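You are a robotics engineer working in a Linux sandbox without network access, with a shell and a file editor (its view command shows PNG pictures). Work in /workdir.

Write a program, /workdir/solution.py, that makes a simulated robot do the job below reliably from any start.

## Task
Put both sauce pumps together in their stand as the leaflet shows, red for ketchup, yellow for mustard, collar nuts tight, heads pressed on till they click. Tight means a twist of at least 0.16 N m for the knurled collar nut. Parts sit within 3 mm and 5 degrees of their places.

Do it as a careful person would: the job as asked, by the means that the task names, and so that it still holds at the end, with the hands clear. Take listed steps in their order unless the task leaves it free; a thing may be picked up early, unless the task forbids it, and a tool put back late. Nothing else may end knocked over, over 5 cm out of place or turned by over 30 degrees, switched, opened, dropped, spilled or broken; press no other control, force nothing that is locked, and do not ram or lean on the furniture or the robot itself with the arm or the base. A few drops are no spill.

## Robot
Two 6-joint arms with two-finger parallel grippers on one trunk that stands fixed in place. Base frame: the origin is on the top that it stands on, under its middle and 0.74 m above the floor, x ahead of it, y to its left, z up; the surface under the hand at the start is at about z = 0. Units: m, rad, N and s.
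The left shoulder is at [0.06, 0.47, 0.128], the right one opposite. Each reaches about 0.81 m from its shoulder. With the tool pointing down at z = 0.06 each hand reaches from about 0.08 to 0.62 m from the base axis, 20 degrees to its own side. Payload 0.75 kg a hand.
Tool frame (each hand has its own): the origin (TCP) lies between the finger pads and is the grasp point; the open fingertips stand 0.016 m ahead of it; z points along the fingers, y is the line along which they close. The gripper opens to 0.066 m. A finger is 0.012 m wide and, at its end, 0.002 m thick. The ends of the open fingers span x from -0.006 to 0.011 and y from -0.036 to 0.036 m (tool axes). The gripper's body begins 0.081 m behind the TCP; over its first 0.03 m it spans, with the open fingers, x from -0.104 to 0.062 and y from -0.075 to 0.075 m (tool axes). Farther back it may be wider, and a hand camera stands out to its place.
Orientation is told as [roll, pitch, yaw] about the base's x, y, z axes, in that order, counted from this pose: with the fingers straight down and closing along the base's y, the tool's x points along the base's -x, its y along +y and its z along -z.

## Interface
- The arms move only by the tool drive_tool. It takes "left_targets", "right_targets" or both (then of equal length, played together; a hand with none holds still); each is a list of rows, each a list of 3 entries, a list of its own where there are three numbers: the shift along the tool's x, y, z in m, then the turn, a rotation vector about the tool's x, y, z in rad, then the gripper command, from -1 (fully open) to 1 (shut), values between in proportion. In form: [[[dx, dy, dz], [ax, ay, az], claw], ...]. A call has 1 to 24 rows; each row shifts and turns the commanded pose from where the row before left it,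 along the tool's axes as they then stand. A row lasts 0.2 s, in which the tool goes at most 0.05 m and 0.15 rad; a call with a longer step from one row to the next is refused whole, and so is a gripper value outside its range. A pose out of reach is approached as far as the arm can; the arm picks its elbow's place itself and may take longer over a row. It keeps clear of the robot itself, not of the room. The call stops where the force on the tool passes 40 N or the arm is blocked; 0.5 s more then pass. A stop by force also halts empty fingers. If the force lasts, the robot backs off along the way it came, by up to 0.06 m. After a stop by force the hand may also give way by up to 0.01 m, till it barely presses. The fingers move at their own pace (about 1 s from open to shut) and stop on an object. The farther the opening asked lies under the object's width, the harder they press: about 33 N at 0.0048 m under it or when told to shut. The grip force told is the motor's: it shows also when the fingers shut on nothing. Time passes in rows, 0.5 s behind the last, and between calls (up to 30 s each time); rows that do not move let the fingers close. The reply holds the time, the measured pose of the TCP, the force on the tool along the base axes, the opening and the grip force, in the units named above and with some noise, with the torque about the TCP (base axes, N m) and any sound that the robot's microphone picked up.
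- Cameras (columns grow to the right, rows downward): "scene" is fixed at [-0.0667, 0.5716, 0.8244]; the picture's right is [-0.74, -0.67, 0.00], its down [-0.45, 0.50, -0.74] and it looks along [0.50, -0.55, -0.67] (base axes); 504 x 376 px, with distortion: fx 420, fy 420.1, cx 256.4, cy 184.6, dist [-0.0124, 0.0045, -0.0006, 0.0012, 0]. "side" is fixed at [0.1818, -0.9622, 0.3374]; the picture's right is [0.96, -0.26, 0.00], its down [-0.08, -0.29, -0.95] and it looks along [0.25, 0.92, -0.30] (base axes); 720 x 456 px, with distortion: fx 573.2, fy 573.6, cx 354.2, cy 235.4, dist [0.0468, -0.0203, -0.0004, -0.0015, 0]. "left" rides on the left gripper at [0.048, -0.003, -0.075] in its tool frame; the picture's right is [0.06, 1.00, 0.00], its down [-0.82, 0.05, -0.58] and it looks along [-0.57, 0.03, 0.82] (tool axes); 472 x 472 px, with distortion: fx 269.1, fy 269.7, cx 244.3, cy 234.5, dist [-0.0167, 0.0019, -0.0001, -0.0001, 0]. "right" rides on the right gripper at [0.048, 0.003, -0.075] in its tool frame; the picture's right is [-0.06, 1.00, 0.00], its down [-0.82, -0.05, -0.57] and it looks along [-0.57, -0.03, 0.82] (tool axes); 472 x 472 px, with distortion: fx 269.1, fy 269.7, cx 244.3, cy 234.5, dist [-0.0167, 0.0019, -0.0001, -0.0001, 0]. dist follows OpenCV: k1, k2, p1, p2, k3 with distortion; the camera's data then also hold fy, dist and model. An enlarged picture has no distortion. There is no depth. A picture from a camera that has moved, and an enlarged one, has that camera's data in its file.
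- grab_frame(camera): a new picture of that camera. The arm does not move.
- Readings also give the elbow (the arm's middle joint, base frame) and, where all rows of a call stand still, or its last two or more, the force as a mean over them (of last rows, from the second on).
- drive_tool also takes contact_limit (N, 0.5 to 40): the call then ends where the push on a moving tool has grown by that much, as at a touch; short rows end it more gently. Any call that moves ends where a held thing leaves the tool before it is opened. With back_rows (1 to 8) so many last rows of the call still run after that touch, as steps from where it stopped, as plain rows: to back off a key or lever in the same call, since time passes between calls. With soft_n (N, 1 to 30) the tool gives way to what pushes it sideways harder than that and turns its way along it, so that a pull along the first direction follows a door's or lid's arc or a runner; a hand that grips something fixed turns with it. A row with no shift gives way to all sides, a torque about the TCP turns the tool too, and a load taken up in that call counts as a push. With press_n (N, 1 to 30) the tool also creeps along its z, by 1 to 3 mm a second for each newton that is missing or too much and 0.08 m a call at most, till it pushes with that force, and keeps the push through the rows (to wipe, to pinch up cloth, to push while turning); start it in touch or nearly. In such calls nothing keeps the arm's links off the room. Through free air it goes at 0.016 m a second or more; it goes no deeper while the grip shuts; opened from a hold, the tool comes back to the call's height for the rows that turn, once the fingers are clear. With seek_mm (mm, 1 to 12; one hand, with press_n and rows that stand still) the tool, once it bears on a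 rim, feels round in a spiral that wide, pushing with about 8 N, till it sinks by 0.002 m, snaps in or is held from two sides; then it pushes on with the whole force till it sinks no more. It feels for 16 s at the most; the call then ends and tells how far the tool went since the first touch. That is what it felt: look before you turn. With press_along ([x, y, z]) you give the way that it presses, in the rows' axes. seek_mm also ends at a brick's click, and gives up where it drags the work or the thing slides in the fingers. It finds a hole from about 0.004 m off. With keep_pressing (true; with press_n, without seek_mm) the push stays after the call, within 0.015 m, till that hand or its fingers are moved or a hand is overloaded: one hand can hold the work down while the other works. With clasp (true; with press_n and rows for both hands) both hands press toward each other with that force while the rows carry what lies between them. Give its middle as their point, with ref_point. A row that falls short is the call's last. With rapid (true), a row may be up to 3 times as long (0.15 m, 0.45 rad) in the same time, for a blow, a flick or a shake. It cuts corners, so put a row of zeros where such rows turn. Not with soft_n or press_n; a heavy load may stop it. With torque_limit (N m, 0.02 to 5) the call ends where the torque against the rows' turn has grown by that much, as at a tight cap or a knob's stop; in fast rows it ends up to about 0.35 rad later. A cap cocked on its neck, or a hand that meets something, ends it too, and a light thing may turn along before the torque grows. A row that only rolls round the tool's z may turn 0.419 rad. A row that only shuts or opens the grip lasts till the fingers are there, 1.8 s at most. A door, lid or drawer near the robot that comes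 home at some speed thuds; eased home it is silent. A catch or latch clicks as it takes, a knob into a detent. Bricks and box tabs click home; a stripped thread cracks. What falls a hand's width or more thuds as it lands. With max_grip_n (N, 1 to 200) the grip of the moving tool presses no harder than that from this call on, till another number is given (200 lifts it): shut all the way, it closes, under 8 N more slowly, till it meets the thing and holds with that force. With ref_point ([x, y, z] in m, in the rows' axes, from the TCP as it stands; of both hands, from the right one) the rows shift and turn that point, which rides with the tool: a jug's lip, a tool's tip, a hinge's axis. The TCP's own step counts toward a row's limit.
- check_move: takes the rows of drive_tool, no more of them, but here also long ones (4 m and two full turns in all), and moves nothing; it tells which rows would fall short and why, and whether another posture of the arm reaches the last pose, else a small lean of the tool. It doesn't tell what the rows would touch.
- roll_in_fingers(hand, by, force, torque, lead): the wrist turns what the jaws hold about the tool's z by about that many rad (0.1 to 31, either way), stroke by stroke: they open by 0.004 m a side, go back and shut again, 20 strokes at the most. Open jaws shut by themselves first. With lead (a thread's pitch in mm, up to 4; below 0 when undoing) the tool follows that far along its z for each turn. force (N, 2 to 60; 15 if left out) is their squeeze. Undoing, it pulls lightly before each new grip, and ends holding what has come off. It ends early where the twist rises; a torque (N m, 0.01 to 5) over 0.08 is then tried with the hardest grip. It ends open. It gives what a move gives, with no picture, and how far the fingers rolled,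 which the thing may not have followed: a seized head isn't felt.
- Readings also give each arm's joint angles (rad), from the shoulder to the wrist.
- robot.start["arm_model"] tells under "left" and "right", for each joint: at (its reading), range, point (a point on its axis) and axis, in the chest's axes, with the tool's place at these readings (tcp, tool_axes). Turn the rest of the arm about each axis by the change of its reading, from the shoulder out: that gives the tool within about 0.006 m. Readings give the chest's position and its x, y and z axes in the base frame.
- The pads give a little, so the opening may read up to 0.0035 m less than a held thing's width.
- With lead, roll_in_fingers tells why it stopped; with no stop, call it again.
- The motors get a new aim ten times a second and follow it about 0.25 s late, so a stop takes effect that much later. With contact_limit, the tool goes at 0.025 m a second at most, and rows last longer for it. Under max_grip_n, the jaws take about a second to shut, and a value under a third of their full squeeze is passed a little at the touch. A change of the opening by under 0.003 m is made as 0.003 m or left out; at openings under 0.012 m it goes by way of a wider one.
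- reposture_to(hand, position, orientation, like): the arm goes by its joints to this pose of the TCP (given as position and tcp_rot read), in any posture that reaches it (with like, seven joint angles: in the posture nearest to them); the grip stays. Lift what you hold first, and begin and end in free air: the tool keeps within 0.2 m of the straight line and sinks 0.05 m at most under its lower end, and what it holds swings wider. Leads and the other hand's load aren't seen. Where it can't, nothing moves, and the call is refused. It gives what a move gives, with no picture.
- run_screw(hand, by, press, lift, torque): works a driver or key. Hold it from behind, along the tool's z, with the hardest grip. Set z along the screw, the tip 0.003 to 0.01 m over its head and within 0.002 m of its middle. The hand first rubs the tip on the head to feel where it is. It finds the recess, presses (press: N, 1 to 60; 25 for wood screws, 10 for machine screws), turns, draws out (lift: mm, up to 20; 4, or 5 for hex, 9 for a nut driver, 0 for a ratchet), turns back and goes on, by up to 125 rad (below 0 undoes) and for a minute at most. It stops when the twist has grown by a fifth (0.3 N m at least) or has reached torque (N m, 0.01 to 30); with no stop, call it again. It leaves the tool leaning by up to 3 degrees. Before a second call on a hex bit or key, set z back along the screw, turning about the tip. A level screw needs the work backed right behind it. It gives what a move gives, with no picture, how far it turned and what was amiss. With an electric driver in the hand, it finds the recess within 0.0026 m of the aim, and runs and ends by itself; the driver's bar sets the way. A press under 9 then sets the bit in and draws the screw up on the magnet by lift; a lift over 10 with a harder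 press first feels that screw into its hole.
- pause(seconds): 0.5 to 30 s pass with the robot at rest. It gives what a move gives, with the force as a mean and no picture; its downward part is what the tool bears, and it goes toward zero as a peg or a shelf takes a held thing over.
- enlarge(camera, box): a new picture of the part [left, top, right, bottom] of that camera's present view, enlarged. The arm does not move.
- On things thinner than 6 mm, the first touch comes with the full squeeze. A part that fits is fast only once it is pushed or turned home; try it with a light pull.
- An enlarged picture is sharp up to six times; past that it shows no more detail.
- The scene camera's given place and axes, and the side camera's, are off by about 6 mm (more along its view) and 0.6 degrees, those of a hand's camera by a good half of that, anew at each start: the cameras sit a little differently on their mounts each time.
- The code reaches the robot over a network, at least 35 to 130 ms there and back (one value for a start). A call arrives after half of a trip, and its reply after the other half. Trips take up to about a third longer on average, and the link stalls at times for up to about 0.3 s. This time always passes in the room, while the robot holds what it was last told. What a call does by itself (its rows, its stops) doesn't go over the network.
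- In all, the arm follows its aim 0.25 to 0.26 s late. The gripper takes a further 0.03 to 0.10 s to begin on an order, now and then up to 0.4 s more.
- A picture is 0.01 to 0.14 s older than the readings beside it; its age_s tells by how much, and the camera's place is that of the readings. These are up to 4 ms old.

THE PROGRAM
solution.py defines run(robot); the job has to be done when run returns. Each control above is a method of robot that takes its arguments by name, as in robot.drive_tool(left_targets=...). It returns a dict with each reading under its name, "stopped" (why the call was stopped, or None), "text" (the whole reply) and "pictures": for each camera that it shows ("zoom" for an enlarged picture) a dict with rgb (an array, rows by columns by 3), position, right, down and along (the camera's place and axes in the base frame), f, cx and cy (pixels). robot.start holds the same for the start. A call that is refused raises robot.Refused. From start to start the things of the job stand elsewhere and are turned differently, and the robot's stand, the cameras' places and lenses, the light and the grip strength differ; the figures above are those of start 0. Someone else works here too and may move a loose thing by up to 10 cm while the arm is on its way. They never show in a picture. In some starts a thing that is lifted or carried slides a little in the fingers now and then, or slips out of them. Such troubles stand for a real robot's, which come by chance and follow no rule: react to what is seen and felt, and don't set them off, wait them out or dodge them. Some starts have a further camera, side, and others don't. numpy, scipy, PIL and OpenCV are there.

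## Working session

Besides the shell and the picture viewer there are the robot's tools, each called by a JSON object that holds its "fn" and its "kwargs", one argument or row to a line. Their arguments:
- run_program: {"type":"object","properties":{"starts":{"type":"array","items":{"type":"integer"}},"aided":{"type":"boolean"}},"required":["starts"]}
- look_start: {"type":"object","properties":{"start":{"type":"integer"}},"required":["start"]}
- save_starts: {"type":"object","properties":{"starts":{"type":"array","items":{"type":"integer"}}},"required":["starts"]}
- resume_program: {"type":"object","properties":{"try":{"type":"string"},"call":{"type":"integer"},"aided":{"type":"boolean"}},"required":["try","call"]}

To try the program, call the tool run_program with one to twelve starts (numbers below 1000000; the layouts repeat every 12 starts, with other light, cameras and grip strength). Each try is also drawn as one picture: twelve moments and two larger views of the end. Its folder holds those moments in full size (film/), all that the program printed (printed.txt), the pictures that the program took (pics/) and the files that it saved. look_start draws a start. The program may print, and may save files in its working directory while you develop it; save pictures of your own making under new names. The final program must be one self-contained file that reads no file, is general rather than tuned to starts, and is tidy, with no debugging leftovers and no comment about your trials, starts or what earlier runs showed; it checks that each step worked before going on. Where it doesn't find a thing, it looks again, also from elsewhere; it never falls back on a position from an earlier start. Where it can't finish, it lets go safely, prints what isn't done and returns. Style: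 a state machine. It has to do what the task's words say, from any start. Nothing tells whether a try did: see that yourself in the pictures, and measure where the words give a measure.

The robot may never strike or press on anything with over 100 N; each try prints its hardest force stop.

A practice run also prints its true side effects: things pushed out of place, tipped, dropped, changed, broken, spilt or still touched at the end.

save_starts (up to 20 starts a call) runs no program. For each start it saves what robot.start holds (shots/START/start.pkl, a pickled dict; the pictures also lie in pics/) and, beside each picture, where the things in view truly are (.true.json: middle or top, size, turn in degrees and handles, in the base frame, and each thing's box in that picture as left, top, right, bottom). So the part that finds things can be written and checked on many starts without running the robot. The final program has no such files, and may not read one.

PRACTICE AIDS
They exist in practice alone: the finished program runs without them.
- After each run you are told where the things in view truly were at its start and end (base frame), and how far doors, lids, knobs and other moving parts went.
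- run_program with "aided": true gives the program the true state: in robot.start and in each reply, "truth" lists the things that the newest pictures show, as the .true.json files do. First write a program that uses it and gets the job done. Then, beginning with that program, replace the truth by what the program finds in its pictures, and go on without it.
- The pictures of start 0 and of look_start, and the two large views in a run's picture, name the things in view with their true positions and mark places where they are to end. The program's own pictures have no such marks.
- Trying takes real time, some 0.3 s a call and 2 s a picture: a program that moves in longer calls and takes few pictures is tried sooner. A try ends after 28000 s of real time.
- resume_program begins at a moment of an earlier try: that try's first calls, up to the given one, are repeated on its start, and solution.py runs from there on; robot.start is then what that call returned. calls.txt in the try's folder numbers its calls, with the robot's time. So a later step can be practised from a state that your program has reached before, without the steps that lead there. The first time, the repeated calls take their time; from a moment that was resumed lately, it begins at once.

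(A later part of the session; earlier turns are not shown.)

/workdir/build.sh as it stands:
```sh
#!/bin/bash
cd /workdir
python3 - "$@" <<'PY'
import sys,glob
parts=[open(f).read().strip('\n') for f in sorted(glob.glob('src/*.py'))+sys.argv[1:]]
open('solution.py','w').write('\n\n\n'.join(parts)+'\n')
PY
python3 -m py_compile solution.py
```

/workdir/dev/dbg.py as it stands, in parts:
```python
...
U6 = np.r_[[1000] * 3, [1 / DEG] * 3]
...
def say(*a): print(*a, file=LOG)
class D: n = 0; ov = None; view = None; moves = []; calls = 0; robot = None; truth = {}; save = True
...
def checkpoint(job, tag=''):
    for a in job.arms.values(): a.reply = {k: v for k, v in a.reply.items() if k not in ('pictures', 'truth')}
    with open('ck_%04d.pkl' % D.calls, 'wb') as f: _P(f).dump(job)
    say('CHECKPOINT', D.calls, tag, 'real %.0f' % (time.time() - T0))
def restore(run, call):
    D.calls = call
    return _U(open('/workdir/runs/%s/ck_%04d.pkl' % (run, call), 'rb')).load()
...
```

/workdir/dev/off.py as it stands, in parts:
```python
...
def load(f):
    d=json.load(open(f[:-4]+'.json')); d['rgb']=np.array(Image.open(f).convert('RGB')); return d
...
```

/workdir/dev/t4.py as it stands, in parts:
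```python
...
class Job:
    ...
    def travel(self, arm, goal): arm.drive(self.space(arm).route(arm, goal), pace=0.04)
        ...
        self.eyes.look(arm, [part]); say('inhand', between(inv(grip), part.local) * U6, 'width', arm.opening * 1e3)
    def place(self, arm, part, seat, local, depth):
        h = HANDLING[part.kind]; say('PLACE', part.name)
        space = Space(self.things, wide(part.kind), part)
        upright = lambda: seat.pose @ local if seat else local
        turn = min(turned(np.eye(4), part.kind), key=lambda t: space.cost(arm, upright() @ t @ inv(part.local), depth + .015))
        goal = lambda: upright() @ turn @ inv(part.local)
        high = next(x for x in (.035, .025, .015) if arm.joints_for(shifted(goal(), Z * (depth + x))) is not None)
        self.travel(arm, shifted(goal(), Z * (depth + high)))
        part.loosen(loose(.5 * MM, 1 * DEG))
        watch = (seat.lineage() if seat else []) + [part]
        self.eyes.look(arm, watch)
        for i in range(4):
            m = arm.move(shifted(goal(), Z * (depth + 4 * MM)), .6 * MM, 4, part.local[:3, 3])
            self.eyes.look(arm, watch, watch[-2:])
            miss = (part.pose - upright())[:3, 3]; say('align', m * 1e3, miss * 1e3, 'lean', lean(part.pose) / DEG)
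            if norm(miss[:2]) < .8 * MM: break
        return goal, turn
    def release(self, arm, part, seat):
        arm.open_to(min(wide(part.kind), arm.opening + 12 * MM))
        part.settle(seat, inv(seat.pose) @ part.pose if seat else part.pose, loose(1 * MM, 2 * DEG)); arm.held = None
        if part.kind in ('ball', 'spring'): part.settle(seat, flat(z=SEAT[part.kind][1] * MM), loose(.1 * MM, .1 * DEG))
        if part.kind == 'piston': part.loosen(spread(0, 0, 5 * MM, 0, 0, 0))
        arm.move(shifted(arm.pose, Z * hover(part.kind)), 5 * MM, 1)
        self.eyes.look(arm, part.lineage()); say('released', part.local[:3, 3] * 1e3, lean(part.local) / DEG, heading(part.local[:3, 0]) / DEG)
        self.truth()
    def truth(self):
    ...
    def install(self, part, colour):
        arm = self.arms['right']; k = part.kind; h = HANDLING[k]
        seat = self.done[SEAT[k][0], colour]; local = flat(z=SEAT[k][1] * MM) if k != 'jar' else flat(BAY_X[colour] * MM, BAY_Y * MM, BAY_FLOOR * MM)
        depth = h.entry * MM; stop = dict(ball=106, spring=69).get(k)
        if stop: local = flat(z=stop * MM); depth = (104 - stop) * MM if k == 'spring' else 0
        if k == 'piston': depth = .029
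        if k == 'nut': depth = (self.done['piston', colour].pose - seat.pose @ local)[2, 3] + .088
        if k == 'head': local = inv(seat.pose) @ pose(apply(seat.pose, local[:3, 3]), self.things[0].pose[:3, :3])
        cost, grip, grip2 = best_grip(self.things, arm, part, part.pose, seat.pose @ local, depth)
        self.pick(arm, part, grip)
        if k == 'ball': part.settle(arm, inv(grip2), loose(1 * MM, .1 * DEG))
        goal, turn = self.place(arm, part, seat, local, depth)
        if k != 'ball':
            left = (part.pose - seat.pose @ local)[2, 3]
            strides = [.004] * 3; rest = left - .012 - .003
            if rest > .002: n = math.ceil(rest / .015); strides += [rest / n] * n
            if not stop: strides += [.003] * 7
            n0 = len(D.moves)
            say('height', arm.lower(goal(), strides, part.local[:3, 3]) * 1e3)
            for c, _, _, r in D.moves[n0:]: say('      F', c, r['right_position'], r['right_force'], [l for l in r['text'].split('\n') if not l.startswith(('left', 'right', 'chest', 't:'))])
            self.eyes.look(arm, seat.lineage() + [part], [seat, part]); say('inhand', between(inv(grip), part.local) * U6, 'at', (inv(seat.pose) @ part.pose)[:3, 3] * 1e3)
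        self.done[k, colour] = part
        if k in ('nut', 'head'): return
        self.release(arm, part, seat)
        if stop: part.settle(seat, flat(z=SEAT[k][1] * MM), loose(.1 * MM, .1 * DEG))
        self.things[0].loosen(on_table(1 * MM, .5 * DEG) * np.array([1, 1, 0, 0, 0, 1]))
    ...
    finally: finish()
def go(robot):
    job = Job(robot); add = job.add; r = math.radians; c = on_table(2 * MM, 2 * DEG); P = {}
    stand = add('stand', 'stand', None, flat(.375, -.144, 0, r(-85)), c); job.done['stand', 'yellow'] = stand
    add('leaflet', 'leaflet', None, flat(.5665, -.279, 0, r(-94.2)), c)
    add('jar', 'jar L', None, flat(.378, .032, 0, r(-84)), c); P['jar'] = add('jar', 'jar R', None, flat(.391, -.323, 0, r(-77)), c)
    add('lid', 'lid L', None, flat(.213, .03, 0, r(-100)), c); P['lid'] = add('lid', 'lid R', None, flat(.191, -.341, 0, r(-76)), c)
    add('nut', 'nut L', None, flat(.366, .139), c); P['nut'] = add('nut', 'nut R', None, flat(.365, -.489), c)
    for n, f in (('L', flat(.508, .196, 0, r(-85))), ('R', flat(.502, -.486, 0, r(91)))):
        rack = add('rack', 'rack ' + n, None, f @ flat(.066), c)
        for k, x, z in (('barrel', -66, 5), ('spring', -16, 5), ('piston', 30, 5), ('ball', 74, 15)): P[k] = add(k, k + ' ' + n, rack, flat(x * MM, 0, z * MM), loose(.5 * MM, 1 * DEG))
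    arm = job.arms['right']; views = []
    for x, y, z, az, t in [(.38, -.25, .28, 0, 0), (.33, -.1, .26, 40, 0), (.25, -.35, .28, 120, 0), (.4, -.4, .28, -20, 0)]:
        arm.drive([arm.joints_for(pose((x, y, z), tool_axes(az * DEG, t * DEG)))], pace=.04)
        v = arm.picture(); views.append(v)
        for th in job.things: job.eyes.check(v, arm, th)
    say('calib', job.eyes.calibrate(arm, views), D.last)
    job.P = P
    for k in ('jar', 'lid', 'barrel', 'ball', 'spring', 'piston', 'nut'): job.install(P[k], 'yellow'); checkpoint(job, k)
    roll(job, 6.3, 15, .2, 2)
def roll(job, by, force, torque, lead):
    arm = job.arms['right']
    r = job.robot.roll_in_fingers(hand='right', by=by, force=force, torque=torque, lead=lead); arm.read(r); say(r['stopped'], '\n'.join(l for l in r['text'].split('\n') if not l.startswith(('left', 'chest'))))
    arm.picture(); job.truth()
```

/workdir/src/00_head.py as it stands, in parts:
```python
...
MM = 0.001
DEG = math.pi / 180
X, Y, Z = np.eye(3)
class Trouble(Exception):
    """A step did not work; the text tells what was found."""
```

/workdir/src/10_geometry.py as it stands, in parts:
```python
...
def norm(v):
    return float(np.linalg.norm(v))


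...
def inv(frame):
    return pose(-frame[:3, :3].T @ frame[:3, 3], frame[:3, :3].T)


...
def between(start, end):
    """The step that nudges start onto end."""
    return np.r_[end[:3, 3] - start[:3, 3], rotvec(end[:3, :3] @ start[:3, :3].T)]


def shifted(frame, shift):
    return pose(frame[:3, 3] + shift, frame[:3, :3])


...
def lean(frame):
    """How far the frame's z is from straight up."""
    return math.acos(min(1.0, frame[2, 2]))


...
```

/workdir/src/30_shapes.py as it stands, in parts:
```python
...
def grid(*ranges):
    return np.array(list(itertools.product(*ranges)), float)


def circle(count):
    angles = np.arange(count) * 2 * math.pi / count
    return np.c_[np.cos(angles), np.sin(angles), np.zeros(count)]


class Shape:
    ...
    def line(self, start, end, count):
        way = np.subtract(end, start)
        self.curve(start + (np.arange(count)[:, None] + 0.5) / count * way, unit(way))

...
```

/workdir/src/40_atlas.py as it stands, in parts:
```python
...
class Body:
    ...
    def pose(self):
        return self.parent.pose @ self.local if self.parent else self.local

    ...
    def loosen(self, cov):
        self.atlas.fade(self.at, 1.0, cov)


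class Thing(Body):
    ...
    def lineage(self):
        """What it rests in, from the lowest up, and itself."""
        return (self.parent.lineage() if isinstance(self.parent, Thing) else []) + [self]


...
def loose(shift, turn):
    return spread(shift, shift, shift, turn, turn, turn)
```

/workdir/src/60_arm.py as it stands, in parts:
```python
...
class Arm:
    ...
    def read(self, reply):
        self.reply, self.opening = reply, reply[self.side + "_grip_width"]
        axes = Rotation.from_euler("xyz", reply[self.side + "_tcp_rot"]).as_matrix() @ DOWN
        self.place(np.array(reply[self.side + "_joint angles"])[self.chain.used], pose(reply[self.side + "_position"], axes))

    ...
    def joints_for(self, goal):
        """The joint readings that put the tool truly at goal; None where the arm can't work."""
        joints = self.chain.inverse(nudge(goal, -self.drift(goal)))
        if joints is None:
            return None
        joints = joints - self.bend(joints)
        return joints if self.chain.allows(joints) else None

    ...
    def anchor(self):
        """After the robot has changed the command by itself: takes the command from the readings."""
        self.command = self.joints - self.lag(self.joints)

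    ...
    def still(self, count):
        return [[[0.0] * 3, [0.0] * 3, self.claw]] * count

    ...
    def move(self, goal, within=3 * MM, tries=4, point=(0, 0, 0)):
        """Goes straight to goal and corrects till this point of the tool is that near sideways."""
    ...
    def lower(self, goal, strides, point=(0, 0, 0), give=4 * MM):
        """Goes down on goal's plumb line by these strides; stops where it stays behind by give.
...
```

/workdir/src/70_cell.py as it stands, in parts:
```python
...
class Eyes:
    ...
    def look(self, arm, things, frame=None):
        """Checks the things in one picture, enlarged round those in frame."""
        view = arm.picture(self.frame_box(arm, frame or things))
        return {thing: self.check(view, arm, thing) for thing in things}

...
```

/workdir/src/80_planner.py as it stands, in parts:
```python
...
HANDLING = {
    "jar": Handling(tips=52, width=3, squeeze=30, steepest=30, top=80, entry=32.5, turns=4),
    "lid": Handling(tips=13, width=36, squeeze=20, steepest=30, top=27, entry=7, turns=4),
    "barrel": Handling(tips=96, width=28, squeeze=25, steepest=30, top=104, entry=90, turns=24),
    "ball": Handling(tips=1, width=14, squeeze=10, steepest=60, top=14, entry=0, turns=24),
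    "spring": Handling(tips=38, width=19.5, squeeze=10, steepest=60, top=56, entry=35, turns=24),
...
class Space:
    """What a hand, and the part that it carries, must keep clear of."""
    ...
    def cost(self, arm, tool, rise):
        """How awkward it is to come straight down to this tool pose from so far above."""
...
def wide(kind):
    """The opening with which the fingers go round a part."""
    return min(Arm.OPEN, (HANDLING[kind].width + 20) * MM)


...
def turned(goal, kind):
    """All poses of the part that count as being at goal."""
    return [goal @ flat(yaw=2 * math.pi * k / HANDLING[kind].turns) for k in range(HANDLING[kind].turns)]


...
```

View /workdir/v/a.png

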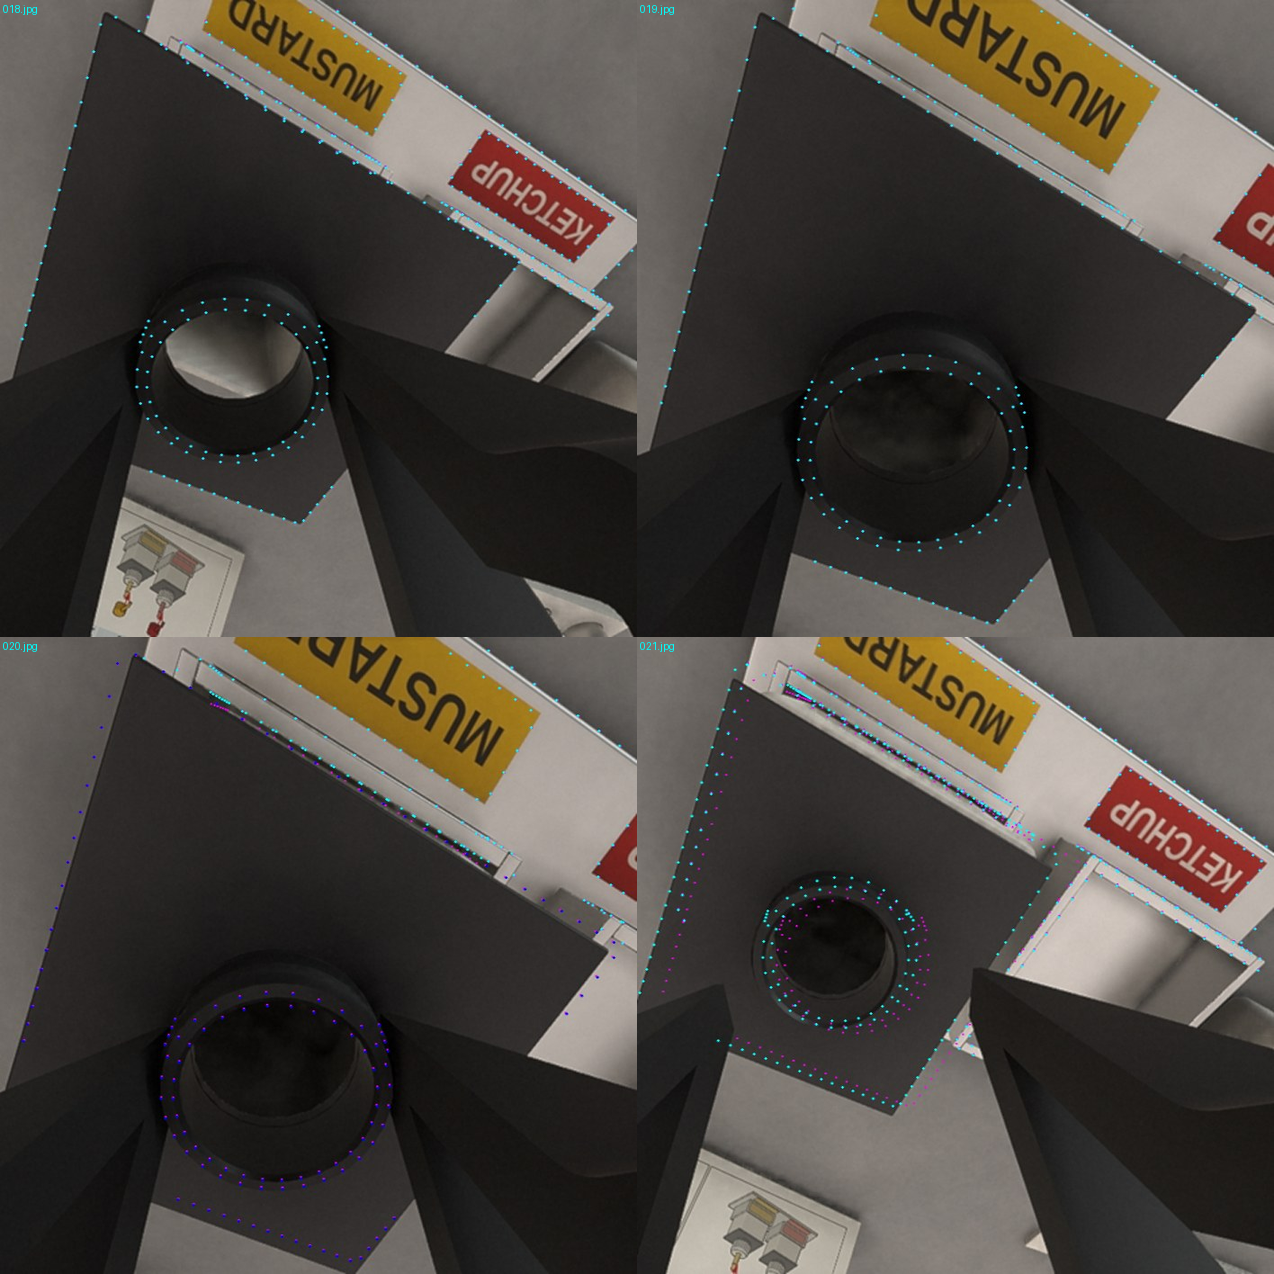

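```bash
cd /workdir && ls runs/011_start0 runs/012_start0 | head -40; sed -n '/PLACE barrel/,$p' runs/011_start0/log.txt | cut -c1-170 | head -70
```

```text
runs/011_start0:
calls.txt
film
film.png
log.txt
moves.pkl
ov
pics
printed.txt
solution.py

runs/012_start0:
calls.txt
ck_0036.pkl
ck_0059.pkl
ck_0084.pkl
ck_0104.pkl
ck_0132.pkl
film
film.png
log.txt
moves.pkl
ov
pics
printed.txt
solution.py
PLACE barrel R
    c80 r drive [ 737    1 -369  -13  404 -376] miss [ -1   3 -13  -9  10   1] lag [-2  5 -2 -5  3 -1] xyz [ 1.7 -1.4  2.4]
  ov027 c81 r x1.8 stand         n178 q0.91 b3 s1.0 [ 0.  -0.8  0.4  0.1 -0.1  0.1]
  ov027 c81 r x1.8 jar R         unseen
  ov027 c81 r x1.8 lid R         n111 q0.90 b1 s0.8 [-0.2 -0.1  0.4 -0.  -0.  -0.1]
  ov027 c81 r x1.8 barrel R      n139 q0.88 b9 s1.0 [-0.2 -0.1  0.7  0.  -0.  -0.1]
    c82 r drive [   0  -21  146    9 -123    2] miss [ 1  2  1 -3  2 -2] lag [ -1  29 -11  -9   6  -5] xyz [-0.2 -0.3 -1.1]
    c83 r drive [  1   4 -10   0   6   1] miss [ 1 -5 10  1 -7  0] lag [ 0  1 12 -7 -5 -5] xyz [-1.  -0.2 -0.8]
    c84 r drive [-1  3 -7  0  4 -1] miss [ 2 -3  7  0 -4  2] lag [ 2 -1 17 -7 -7 -2] xyz [-1.   0.  -0.8]
    c85 r drive [-2  3 -7  0  4 -2] miss [ 1 -3  1  0 -4  1] lag [  5  -3  15  -7 -10  -1] xyz [-0.1  0.6  0.9]
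  ov028 c86 r x2.0 stand         n138 q0.89 b2 s0.5 [ 0.2 -0.1  0.3  0.1  0.  -0. ]
  ov028 c86 r x2.0 jar R         unseen
  ov028 c86 r x2.0 lid R         n112 q0.92 b1 s0.9 [-0.1  0.2 -0.1 -0.1  0.  -0. ]
  ov028 c86 r x2.0 barrel R      n141 q0.86 b2 s0.5 [ 0.   0.   0.3 -0.   0.   0. ]
align 1.0755481820260953 [ 0.1  1.2 94.7] lean 0.38406911683349126
    c87 r drive [-2 -4  7  0 -4 -2] miss [ -3   4 -10  -1   9  -4] lag [ 2 22 -8 -8  4 -4] xyz [ 1.2 -0.8  1.1]
    c88 r drive [ 3 -1  5  0 -4  3] miss [-1  0 -4  0  4 -1] lag [-1 24 -9 -8  5 -7] xyz [ 0.3 -0.5  1.1]
  ov029 c89 r x2.1 stand         n134 q0.89 b1 s0.6 [-0.1  0.1  0.3  0.1 -0.  -0. ]
  ov029 c89 r x2.1 jar R         unseen
  ov029 c89 r x2.1 lid R         n109 q0.94 b1 s0.6 [-0.   0.1 -0.1 -0.1  0.   0. ]
  ov029 c89 r x2.1 barrel R      n142 q0.84 b2 s0.3 [ 0.   0.   0.1 -0.   0.  -0. ]
align 0.5568464777970266 [ 0.3 -0.2 95.1] lean 0.29016333163166186
    c90 r drive [  0  -4  19   1 -17   5] miss [ 1  4  0 -3  2  4] lag [  0  28  -8 -11   7  -3] xyz [ 0.1 -0.2 -1.5]
    c91 r drive [  0  -3  13   3 -16  -3] miss [ 3  3  1 -4  1  8] lag [  2  26  -8 -12   5   4] xyz [-0.2  0.3 -1.3]
    c92 r drive [ -3  -4  14   4 -14  -9] miss [ 2  3  2 -3  1  8] lag [  4  27  -6 -11   5   3] xyz [-0.3  0.  -2.1]
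    c93 r drive [ -2  -4  42   3 -45  -7] miss [ 0  4 -1  2  3  8] lag [  2  27 -10  -6   7   4] xyz [-0.3  0.4 -1.1]
    c94 r drive [ -2  -3  45  -2 -47  -9] miss [-1  4 -7  3  8  7] lag [  1  28 -15  -3  12   2] xyz [-0.   0.   0.4]
    c95 r drive [  1  -1  47  -3 -51  -6] miss [-3  0 -6  4  7  0] lag [ -1  24 -14   0  11  -4] xyz [ 0.1 -0.4  1.8]
    c96 r drive [  3   4  44  -4 -50   1] miss [ 2 -1 -2 -4  4  6] lag [  1   0 -10  -7   8   1] xyz [-0.5  0.1  1.1]
    c97 r drive [ -2   8  37   4 -46  -5] miss [ 0  0 -4 -2  6  4] lag [  1   1 -12 -10  10   0] xyz [ 0.1 -0.3  1.4]
    c98 r drive [  0   9  37   2 -47  -3] miss [ 0  1 -6  2  9  7] lag [  1   2 -14  -6  13   3] xyz [-0.5  0.4  1.4]
    c99 r drive [ -2   1  13  -2 -18  -8] miss [ 0  0 -7  2 10  5] lag [  2   2 -15  -3  14   1] xyz [-0.4  0.2  1.9]
    c100 r drive [  0   2  14  -2 -19  -5] miss [ 1 -2 -7  2 13  6] lag [  3  -1 -15  -2  17   2] xyz [-0.9  0.1  3. ]
    c101 r drive [ -1   5  12  -2 -21  -6] miss [  1  -5 -12   3  16   6] lag [  3  -4 -20  -1  20   2] xyz [-0.5  0.7  5.8]
    c102 r drive [0 0 0 0 0 0] miss [0 0 0 0 0 0] lag [ 2  1 -8 -4  4 -4] xyz [0.  0.1 0. ]
height -0.18479394180481723
      F 90 [0.3944, -0.1921, 0.2198] [8.5, 8.1, 2.7] []
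      F 91 [0.3943, -0.1912, 0.2161] [7.4, 7.1, 2.4] []
      F 92 [0.3942, -0.1916, 0.2113] [8.2, 7.2, 1.8] []
      F 93 [0.3945, -0.1912, 0.1989] [8.0, 5.9, 1.9] []
      F 94 [0.3951, -0.1921, 0.1871] [6.9, 5.6, 2.1] []
      F 95 [0.3952, -0.1926, 0.1752] [6.9, 5.6, 1.6] []
      F 96 [0.3944, -0.1922, 0.1613] [1.8, 0.9, 2.9] []
      F 97 [0.3948, -0.1925, 0.1482] [-0.6, 1.4, 2.5] []
      F 98 [0.394, -0.1917, 0.1349] [1.1, 1.3, 2.2] []
      F 99 [0.3946, -0.1923, 0.1324] [1.3, 1.1, 2.4] []
      F 100 [0.3942, -0.1925, 0.1305] [1.6, 2.4, 11.3] []
      F 101 [0.395, -0.1918, 0.1303] [-0.7, -0.4, 10.3] []
      F 102 [0.395, -0.1917, 0.1303] [-1.3, -0.7, 6.1] []
  ov030 c103 r x1.7 stand         n71 q0.83 b3 s0.9 [ 0.4  0.1 -0.5  0.   0.1  0.1]
  ov030 c103 r x1.7 jar R         unseen
  ov030 c103 r x1.7 lid R         n86 q0.89 b2 s2.0 [-0.4  0.3  0.7  0.1  0.  -0.1]
  ov030 c103 r x1.7 barrel R      n101 q0.86 b2 s0.5 [-0.   0.  -0.2  0.   0.   0. ]
inhand [-1.4 -0.3  1.8  0.2 -1.6 -0. ] at [ -1.1   0.7 -63.2]
    c105 r drive [  1 -20 -89   0 109  -1] miss [0 4 1 0 3 2] lag [ 2 28  6 -4  3 -3] xyz [-0.5 -0.3 -1.9]
  ov031 c106 r x1.6 stand         n163 q0.86 b2 s0.5 [-0.1 -0.3  0.2  0.   0.   0. ]
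  ov031 c106 r x1.6 jar R         unseen
  ov031 c106 r x1.6 lid R         n108 q0.89 b1 s1.8 [ 0.   0.4  0.2  0.1  0.  -0. ]
  ov031 c106 r x1.6 barrel R      n115 q0.89 b13 s0.7 [ 0.1  0.4 -0.7 -0.1  0.   0. ]
released [ -0.9   0.6 -62.6] 0.315992419160244 -120.6490906962286
   T pump stand [ 375. -144.   21.] -85.0 0
   T sauce jar [ 391. -198.   49.] -85.0 0
   T jar lid [ 391. -198.   96.] -85.0 0
   T pump barrel [ 392. -197.   71.] -40.0 0
REAL 190.47124361991882
```

```bash
cd /workdir && cat > dev/a8.py <<'E'
import pickle,numpy as np,matplotlib
matplotlib.use('Agg'); import matplotlib.pyplot as plt
fig,ax=plt.subplots(3,6,figsize=(20,10))
for row,run in enumerate(('010_start0','011_start0','012_start0')):
    try: mv,DR=pickle.load(open(f'runs/{run}/moves.pkl','rb'))
    except Exception as e: print(run,e); continue
    DR=[d for d in DR if d[1]=='right']
    b=np.array([d[2] for d in DR]); cmd=np.array([d[4] for d in DR]); j=np.array([d[5] for d in DR]); ld=np.array([d[7] for d in DR])
    prev=np.array([d[3][-2] if len(d[3])>1 else d[2] for d in DR])
    for k in range(6):
        dq=(j-prev)[:,k]*1e3
        ax[row,k].scatter(np.sign(dq)*np.log1p(abs(dq)),(j-cmd)[:,k]*1e3,c=ld[:,k],s=14); ax[row,k].set_title(f'{run} j{k} load {ld[:,k].min():.1f}..{ld[:,k].max():.1f}'); ax[row,k].grid()
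plt.tight_layout(); plt.savefig('v/a.png',dpi=70)
E
python3 dev/a8.py
```

```text
Traceback (most recent call last):
  File "/workdir/dev/a8.py", line 1, in <module>
    import pickle,numpy as np,matplotlib
ModuleNotFoundError: No module named 'matplotlib'
```

```bash
cd /workdir && cat > dev/plot.py <<'E'
import numpy as np,cv2
def panel(x,y,c=None,title='',W=330,H=300):
    im=np.full((H,W,3),255,np.uint8); x=np.asarray(x,float); y=np.asarray(y,float)
    x0,x1=x.min()-1e-6,x.max()+1e-6; y0,y1=y.min()-1e-6,y.max()+1e-6
    X=lambda v:int(25+(v-x0)/(x1-x0)*(W-35)); Y=lambda v:int(H-15-(v-y0)/(y1-y0)*(H-35))
    st=10**np.floor(np.log10(y1-y0)); st=st/2 if (y1-y0)/st<4 else st
    for v in np.arange(np.ceil(y0/st),np.floor(y1/st)+1)*st: cv2.line(im,(25,Y(v)),(W,Y(v)),(220,220,220)); cv2.putText(im,'%g'%round(v,4),(0,Y(v)+3),0,.33,(0,0,0))
    if x0<0<x1: cv2.line(im,(X(0),20),(X(0),H),(200,200,200))
    c=np.zeros(len(x)) if c is None else (np.asarray(c)-np.min(c))/(np.ptp(c)+1e-9)
    for a,b,k in zip(x,y,c): cv2.circle(im,(X(a),Y(b)),2,(int(255*(1-k)),0,int(255*k)),-1)
    cv2.putText(im,title+' x%.2g..%.2g'%(x0,x1),(3,12),0,.38,(0,0,0)); return im
def save(rows,f): cv2.imwrite(f,np.vstack([np.hstack(r) for r in rows]))
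E
cat > dev/a8.py <<'E'
import pickle,numpy as np,sys
sys.path.insert(0,'dev'); from plot import *
rows=[]
for row,run in enumerate(('011_start0','012_start0')):
    mv,DR=pickle.load(open(f'runs/{run}/moves.pkl','rb'))
    DR=[d for d in DR if d[1]=='right']
    b=np.array([d[2] for d in DR]); cmd=np.array([d[4] for d in DR]); j=np.array([d[5] for d in DR]); ld=np.array([d[7] for d in DR])
    prev=np.array([d[3][-2] if len(d[3])>1 else d[2] for d in DR])
    r=[]
    for k in range(6):
        dq=(j-prev)[:,k]*1e3
        r.append(panel(np.sign(dq)*np.log1p(abs(dq)),np.clip((j-cmd)[:,k]*1e3,-30,45),ld[:,k],f'{run[:3]} j{k} load {ld[:,k].min():.1f}..{ld[:,k].max():.1f}'))
    rows+=[r[:3],r[3:]]
save(rows,'v/a.png')
E
python3 dev/a8.py
```

```text
(no output)
```

View /workdir/v/a.png

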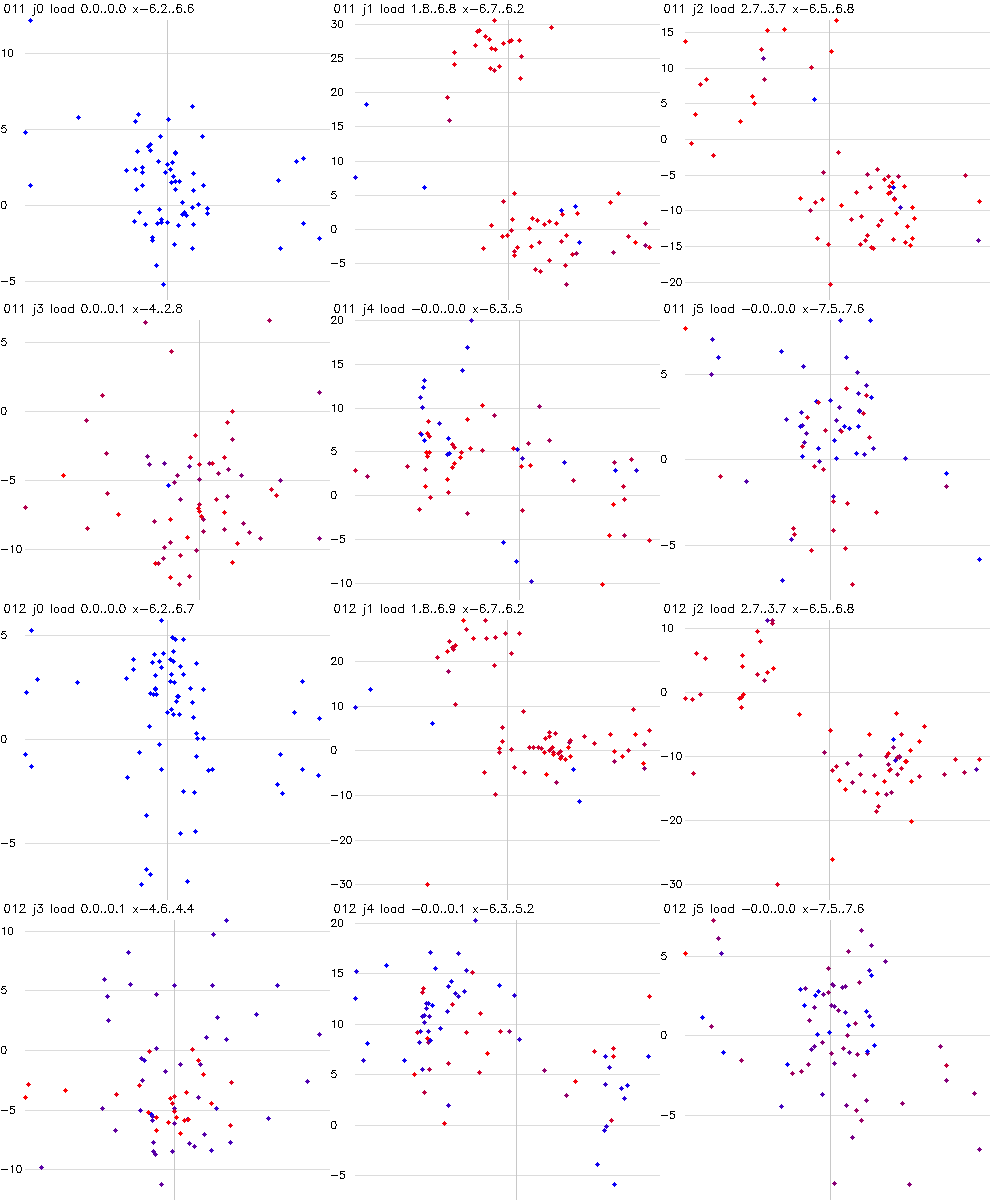

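```bash
cd /workdir && python3 - <<'E'
s=open('dev/t4.py').read()
a=s.index("    def place(self"); b=s.index("    def release(self")
s=s[:a]+'''    def place(self, arm, part, seat, local, depth):
        h = HANDLING[part.kind]; say('PLACE', part.name)
        space = Space(self.things, wide(part.kind), part)
        upright = lambda: seat.pose @ local if seat else local
        turn = min(turned(np.eye(4), part.kind), key=lambda t: space.cost(arm, upright() @ t @ inv(part.local), depth + .015))
        goal = lambda: upright() @ turn @ inv(part.local)
        high = next(x for x in (.035, .025, .015) if arm.joints_for(shifted(goal(), Z * (depth + x))) is not None)
        self.travel(arm, shifted(goal(), Z * (depth + high)))
        return goal, upright
    def align(self, arm, part, seat, goal, upright, depth, off=np.zeros(3)):
        part.loosen(loose(.5 * MM, 1.5 * DEG))
        watch = (seat.lineage() if seat else []) + [part]
        self.eyes.look(arm, watch)
        for i in range(4):
            m = arm.move(shifted(goal(), Z * (depth + 3 * MM) + off), .6 * MM, 4, part.local[:3, 3])
            self.eyes.look(arm, watch, watch[-2:])
            miss = (part.pose - upright())[:3, 3] - off; say('align', m * 1e3, miss * 1e3, 'lean', lean(part.pose) / DEG)
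            if norm(miss[:2]) < .8 * MM: break
    def seek(self, arm, part, upright, press, mm):
        t = time.time()
        r = self.robot.drive_tool(**{arm.side + '_targets': arm.still(2)}, press_n=press, seek_mm=mm, press_along=(arm.pose[:3, :3].T @ -Z).tolist()); arm.read(r); arm.anchor()
        say('SEEK real', time.time() - t, r['t'], r['stopped'], r[arm.side + '_force'], [l for l in r['text'].split('\\n') if not l.startswith(('left', 'right', 'chest', 't:'))], (part.pose - upright())[:3, 3] * 1e3)
        return (part.pose - upright())[2, 3]
'''+s[b:]
a=s.index("        goal, turn = self.place"); b=s.index("        self.done[k, colour] = part")
s=s[:a]+'''        goal, upright = self.place(arm, part, seat, local, depth)
        for attempt in range(5):
            test = k in SEEKS and attempt == 0
            self.align(arm, part, seat, goal, upright, depth, np.array([2, 1.5, 0]) * MM * test)
            if k == 'ball': break
            left = (part.pose - upright())[2, 3]
            strides = [.004] * 3; rest = left - .012 - .003
            if rest > .002: n = math.ceil(rest / .015); strides += [rest / n] * n
            if not stop: strides += [.003] * 7
            n0 = len(D.moves)
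            height = self.seek(arm, part, upright, 8, 4) if test else arm.lower(goal(), strides, part.local[:3, 3])
            say('height', height * 1e3)
            for c, _, _, r in D.moves[n0:]: say('      F', c, r['right_position'], r['right_force'], [l for l in r['text'].split('\\n') if not l.startswith(('left', 'right', 'chest', 't:'))])
            part.loosen(loose(.5 * MM, 1.5 * DEG))
            self.eyes.look(arm, seat.lineage() + [part], [seat, part]); say('inhand', between(inv(grip), part.local) * U6, 'at', (inv(seat.pose) @ part.pose)[:3, 3] * 1e3)
            if (part.pose - upright())[2, 3] < dict(spring=8, piston=12, nut=14).get(k, 2) * MM: break
            arm.move(shifted(goal(), Z * (depth + 4 * MM)), 2 * MM, 1, part.local[:3, 3])
        else: raise Trouble('no seat')
'''+s[b:]
a=s.index("def go(robot)"); b=s.index("def roll(")
s=s[:a]+'''SEEKS = ('lid', 'barrel')
def go(robot):
    job = restore('012_start0', 36)
    for k in ('lid', 'barrel', 'ball', 'spring', 'piston', 'nut'): job.install(job.P[k], 'yellow'); checkpoint(job, k)
'''+s[b:]
open('dev/t5.py','w').write(s)
E
./build.sh dev/dbg.py dev/t5.py; sed -n '34,38p' runs/012_start0/calls.txt | cut -c1-200
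```

```text
34 44.5 s drive_tool
35 46.2 s drive_tool
36 46.3 s enlarge
37 48.2 s drive_tool
38 52.1 s drive_tool
```

{"fn": "resume_program", "kwargs": {
  "try": "012_start0",
  "call": 36,
  "aided": true
}}

```text
start 0: the program crashed; ended at 239 s after 133 calls; force stops 1, the hardest at 49 N; side effects: sp piston1 is still touched; picture: runs/013_start0/film.png
truly, at the start (base frame, m): pump stand middle [0.375, -0.144, 0.021], turned -85.0 degrees; sauce jar middle [0.378, 0.032, 0.04], turned -84.0 degrees; jar lid middle [0.213, 0.03, 0.014], turned -100.0 degrees; pump barrel middle [0.508, 0.196, 0.057], turned -85.0 degrees; valve ball middle [0.52, 0.056, 0.022], turned -85.0 degrees; pump spring middle [0.512, 0.146, 0.033], turned -85.0 degrees; red piston middle [0.516, 0.1, 0.049], turned -85.0 degrees; sauce jar middle [0.391, -0.323, 0.04], turned -77.0 degrees; jar lid middle [0.191, -0.341, 0.014], turned -76.0 degrees; pump barrel middle [0.502, -0.486, 0.057], turned -89.0 degrees; valve ball middle [0.498, -0.346, 0.022], turned -89.0 degrees; pump spring middle [0.501, -0.436, 0.033], turned -89.0 degrees; yellow piston middle [0.5, -0.39, 0.049], turned -89.0 degrees; knurled collar nut middle [0.366, 0.139, 0.013], turned -64.0 degrees; red pump head middle [0.2, 0.165, 0.012], turned -80.0 degrees; knurled collar nut middle [0.365, -0.489, 0.013], turned -108.0 degrees
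truly, at the end (base frame, m): pump stand middle [0.375, -0.144, 0.021], turned -85.0 degrees; sauce jar middle [0.378, 0.032, 0.04], turned -84.0 degrees; jar lid middle [0.213, 0.03, 0.014], turned -100.0 degrees; pump barrel middle [0.508, 0.196, 0.057], turned -85.0 degrees; valve ball middle [0.52, 0.056, 0.022], turned -85.0 degrees; pump spring middle [0.512, 0.146, 0.033], turned -85.0 degrees; red piston middle [0.516, 0.1, 0.049], turned -85.0 degrees; sauce jar middle [0.391, -0.2, 0.049], turned -85.0 degrees; jar lid middle [0.392, -0.2, 0.096], turned -85.0 degrees; pump barrel middle [0.391, -0.2, 0.071], turned -25.0 degrees; valve ball middle [0.391, -0.2, 0.029], turned 61.0 degrees; pump spring middle [0.499, -0.417, 0.033], turned -90.0 degrees; yellow piston middle [0.502, -0.372, 0.05], turned -89.0 degrees; knurled collar nut middle [0.366, 0.139, 0.013], turned -64.0 degrees; red pump head middle [0.2, 0.165, 0.012], turned -80.0 degrees; knurled collar nut middle [0.365, -0.489, 0.013], turned -108.0 degrees
Traceback (most recent call last):
  File "solution.py", line 1257, in run
    try: go(robot)
         ~~^^^^^^^
  File "solution.py", line 1262, in go
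    for k in ('lid', 'barrel', 'ball', 'spring', 'piston', 'nut'): job.install(job.P[k], 'yellow'); checkpoint(job, k)
                                                                   ~~~~~~~~~~~^^^^^^^^^^^^^^^^^^^^
  File "solution.py", line 1230, in install
    self.pick(arm, part, grip)
    ~~~~~~~~~^^^^^^^^^^^^^^^^^
  File "solution.py", line 1180, in pick
    say('miss', arm.move(part.pose @ grip, 1.2 * MM, 4, PAD))
                ~~~~~~~~^^^^^^^^^^^^^^^^^^^^^^^^^^^^^^^^^^^^
  File "solution.py", line 826, in move
    self.drive(self.line_to(pose(apply(goal, point) - axes @ point, axes)))
    ~~~~~~~~~~^^^^^^^^^^^^^^^^^^^^^^^^^^^^^^^^^^^^^^^^^^^^^^^^^^^^^^^^^^^^^
  File "solution.py", line 1139, in _drive2
    b = self.joints.copy(); l = self.slip.copy(); _drive(self, path, *a, **k)
                                                  ~~~~~~^^^^^^^^^^^^^^^^^^^^^
  File "solution.py", line 806, in drive
    self.call(rows + self.still(1))
    ~~~~~~~~~^^^^^^^^^^^^^^^^^^^^^^
  File "solution.py", line 779, in call
    raise Trouble(f"the {self.side} arm was stopped: {self.reply['stopped']}")
<run_path>.Trouble: the right arm was stopped: stopped in row 4 (right hand): the force on the tool passed its limit at 49 N (the readings are from after the stop); the commanded pose is now the measured one
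```

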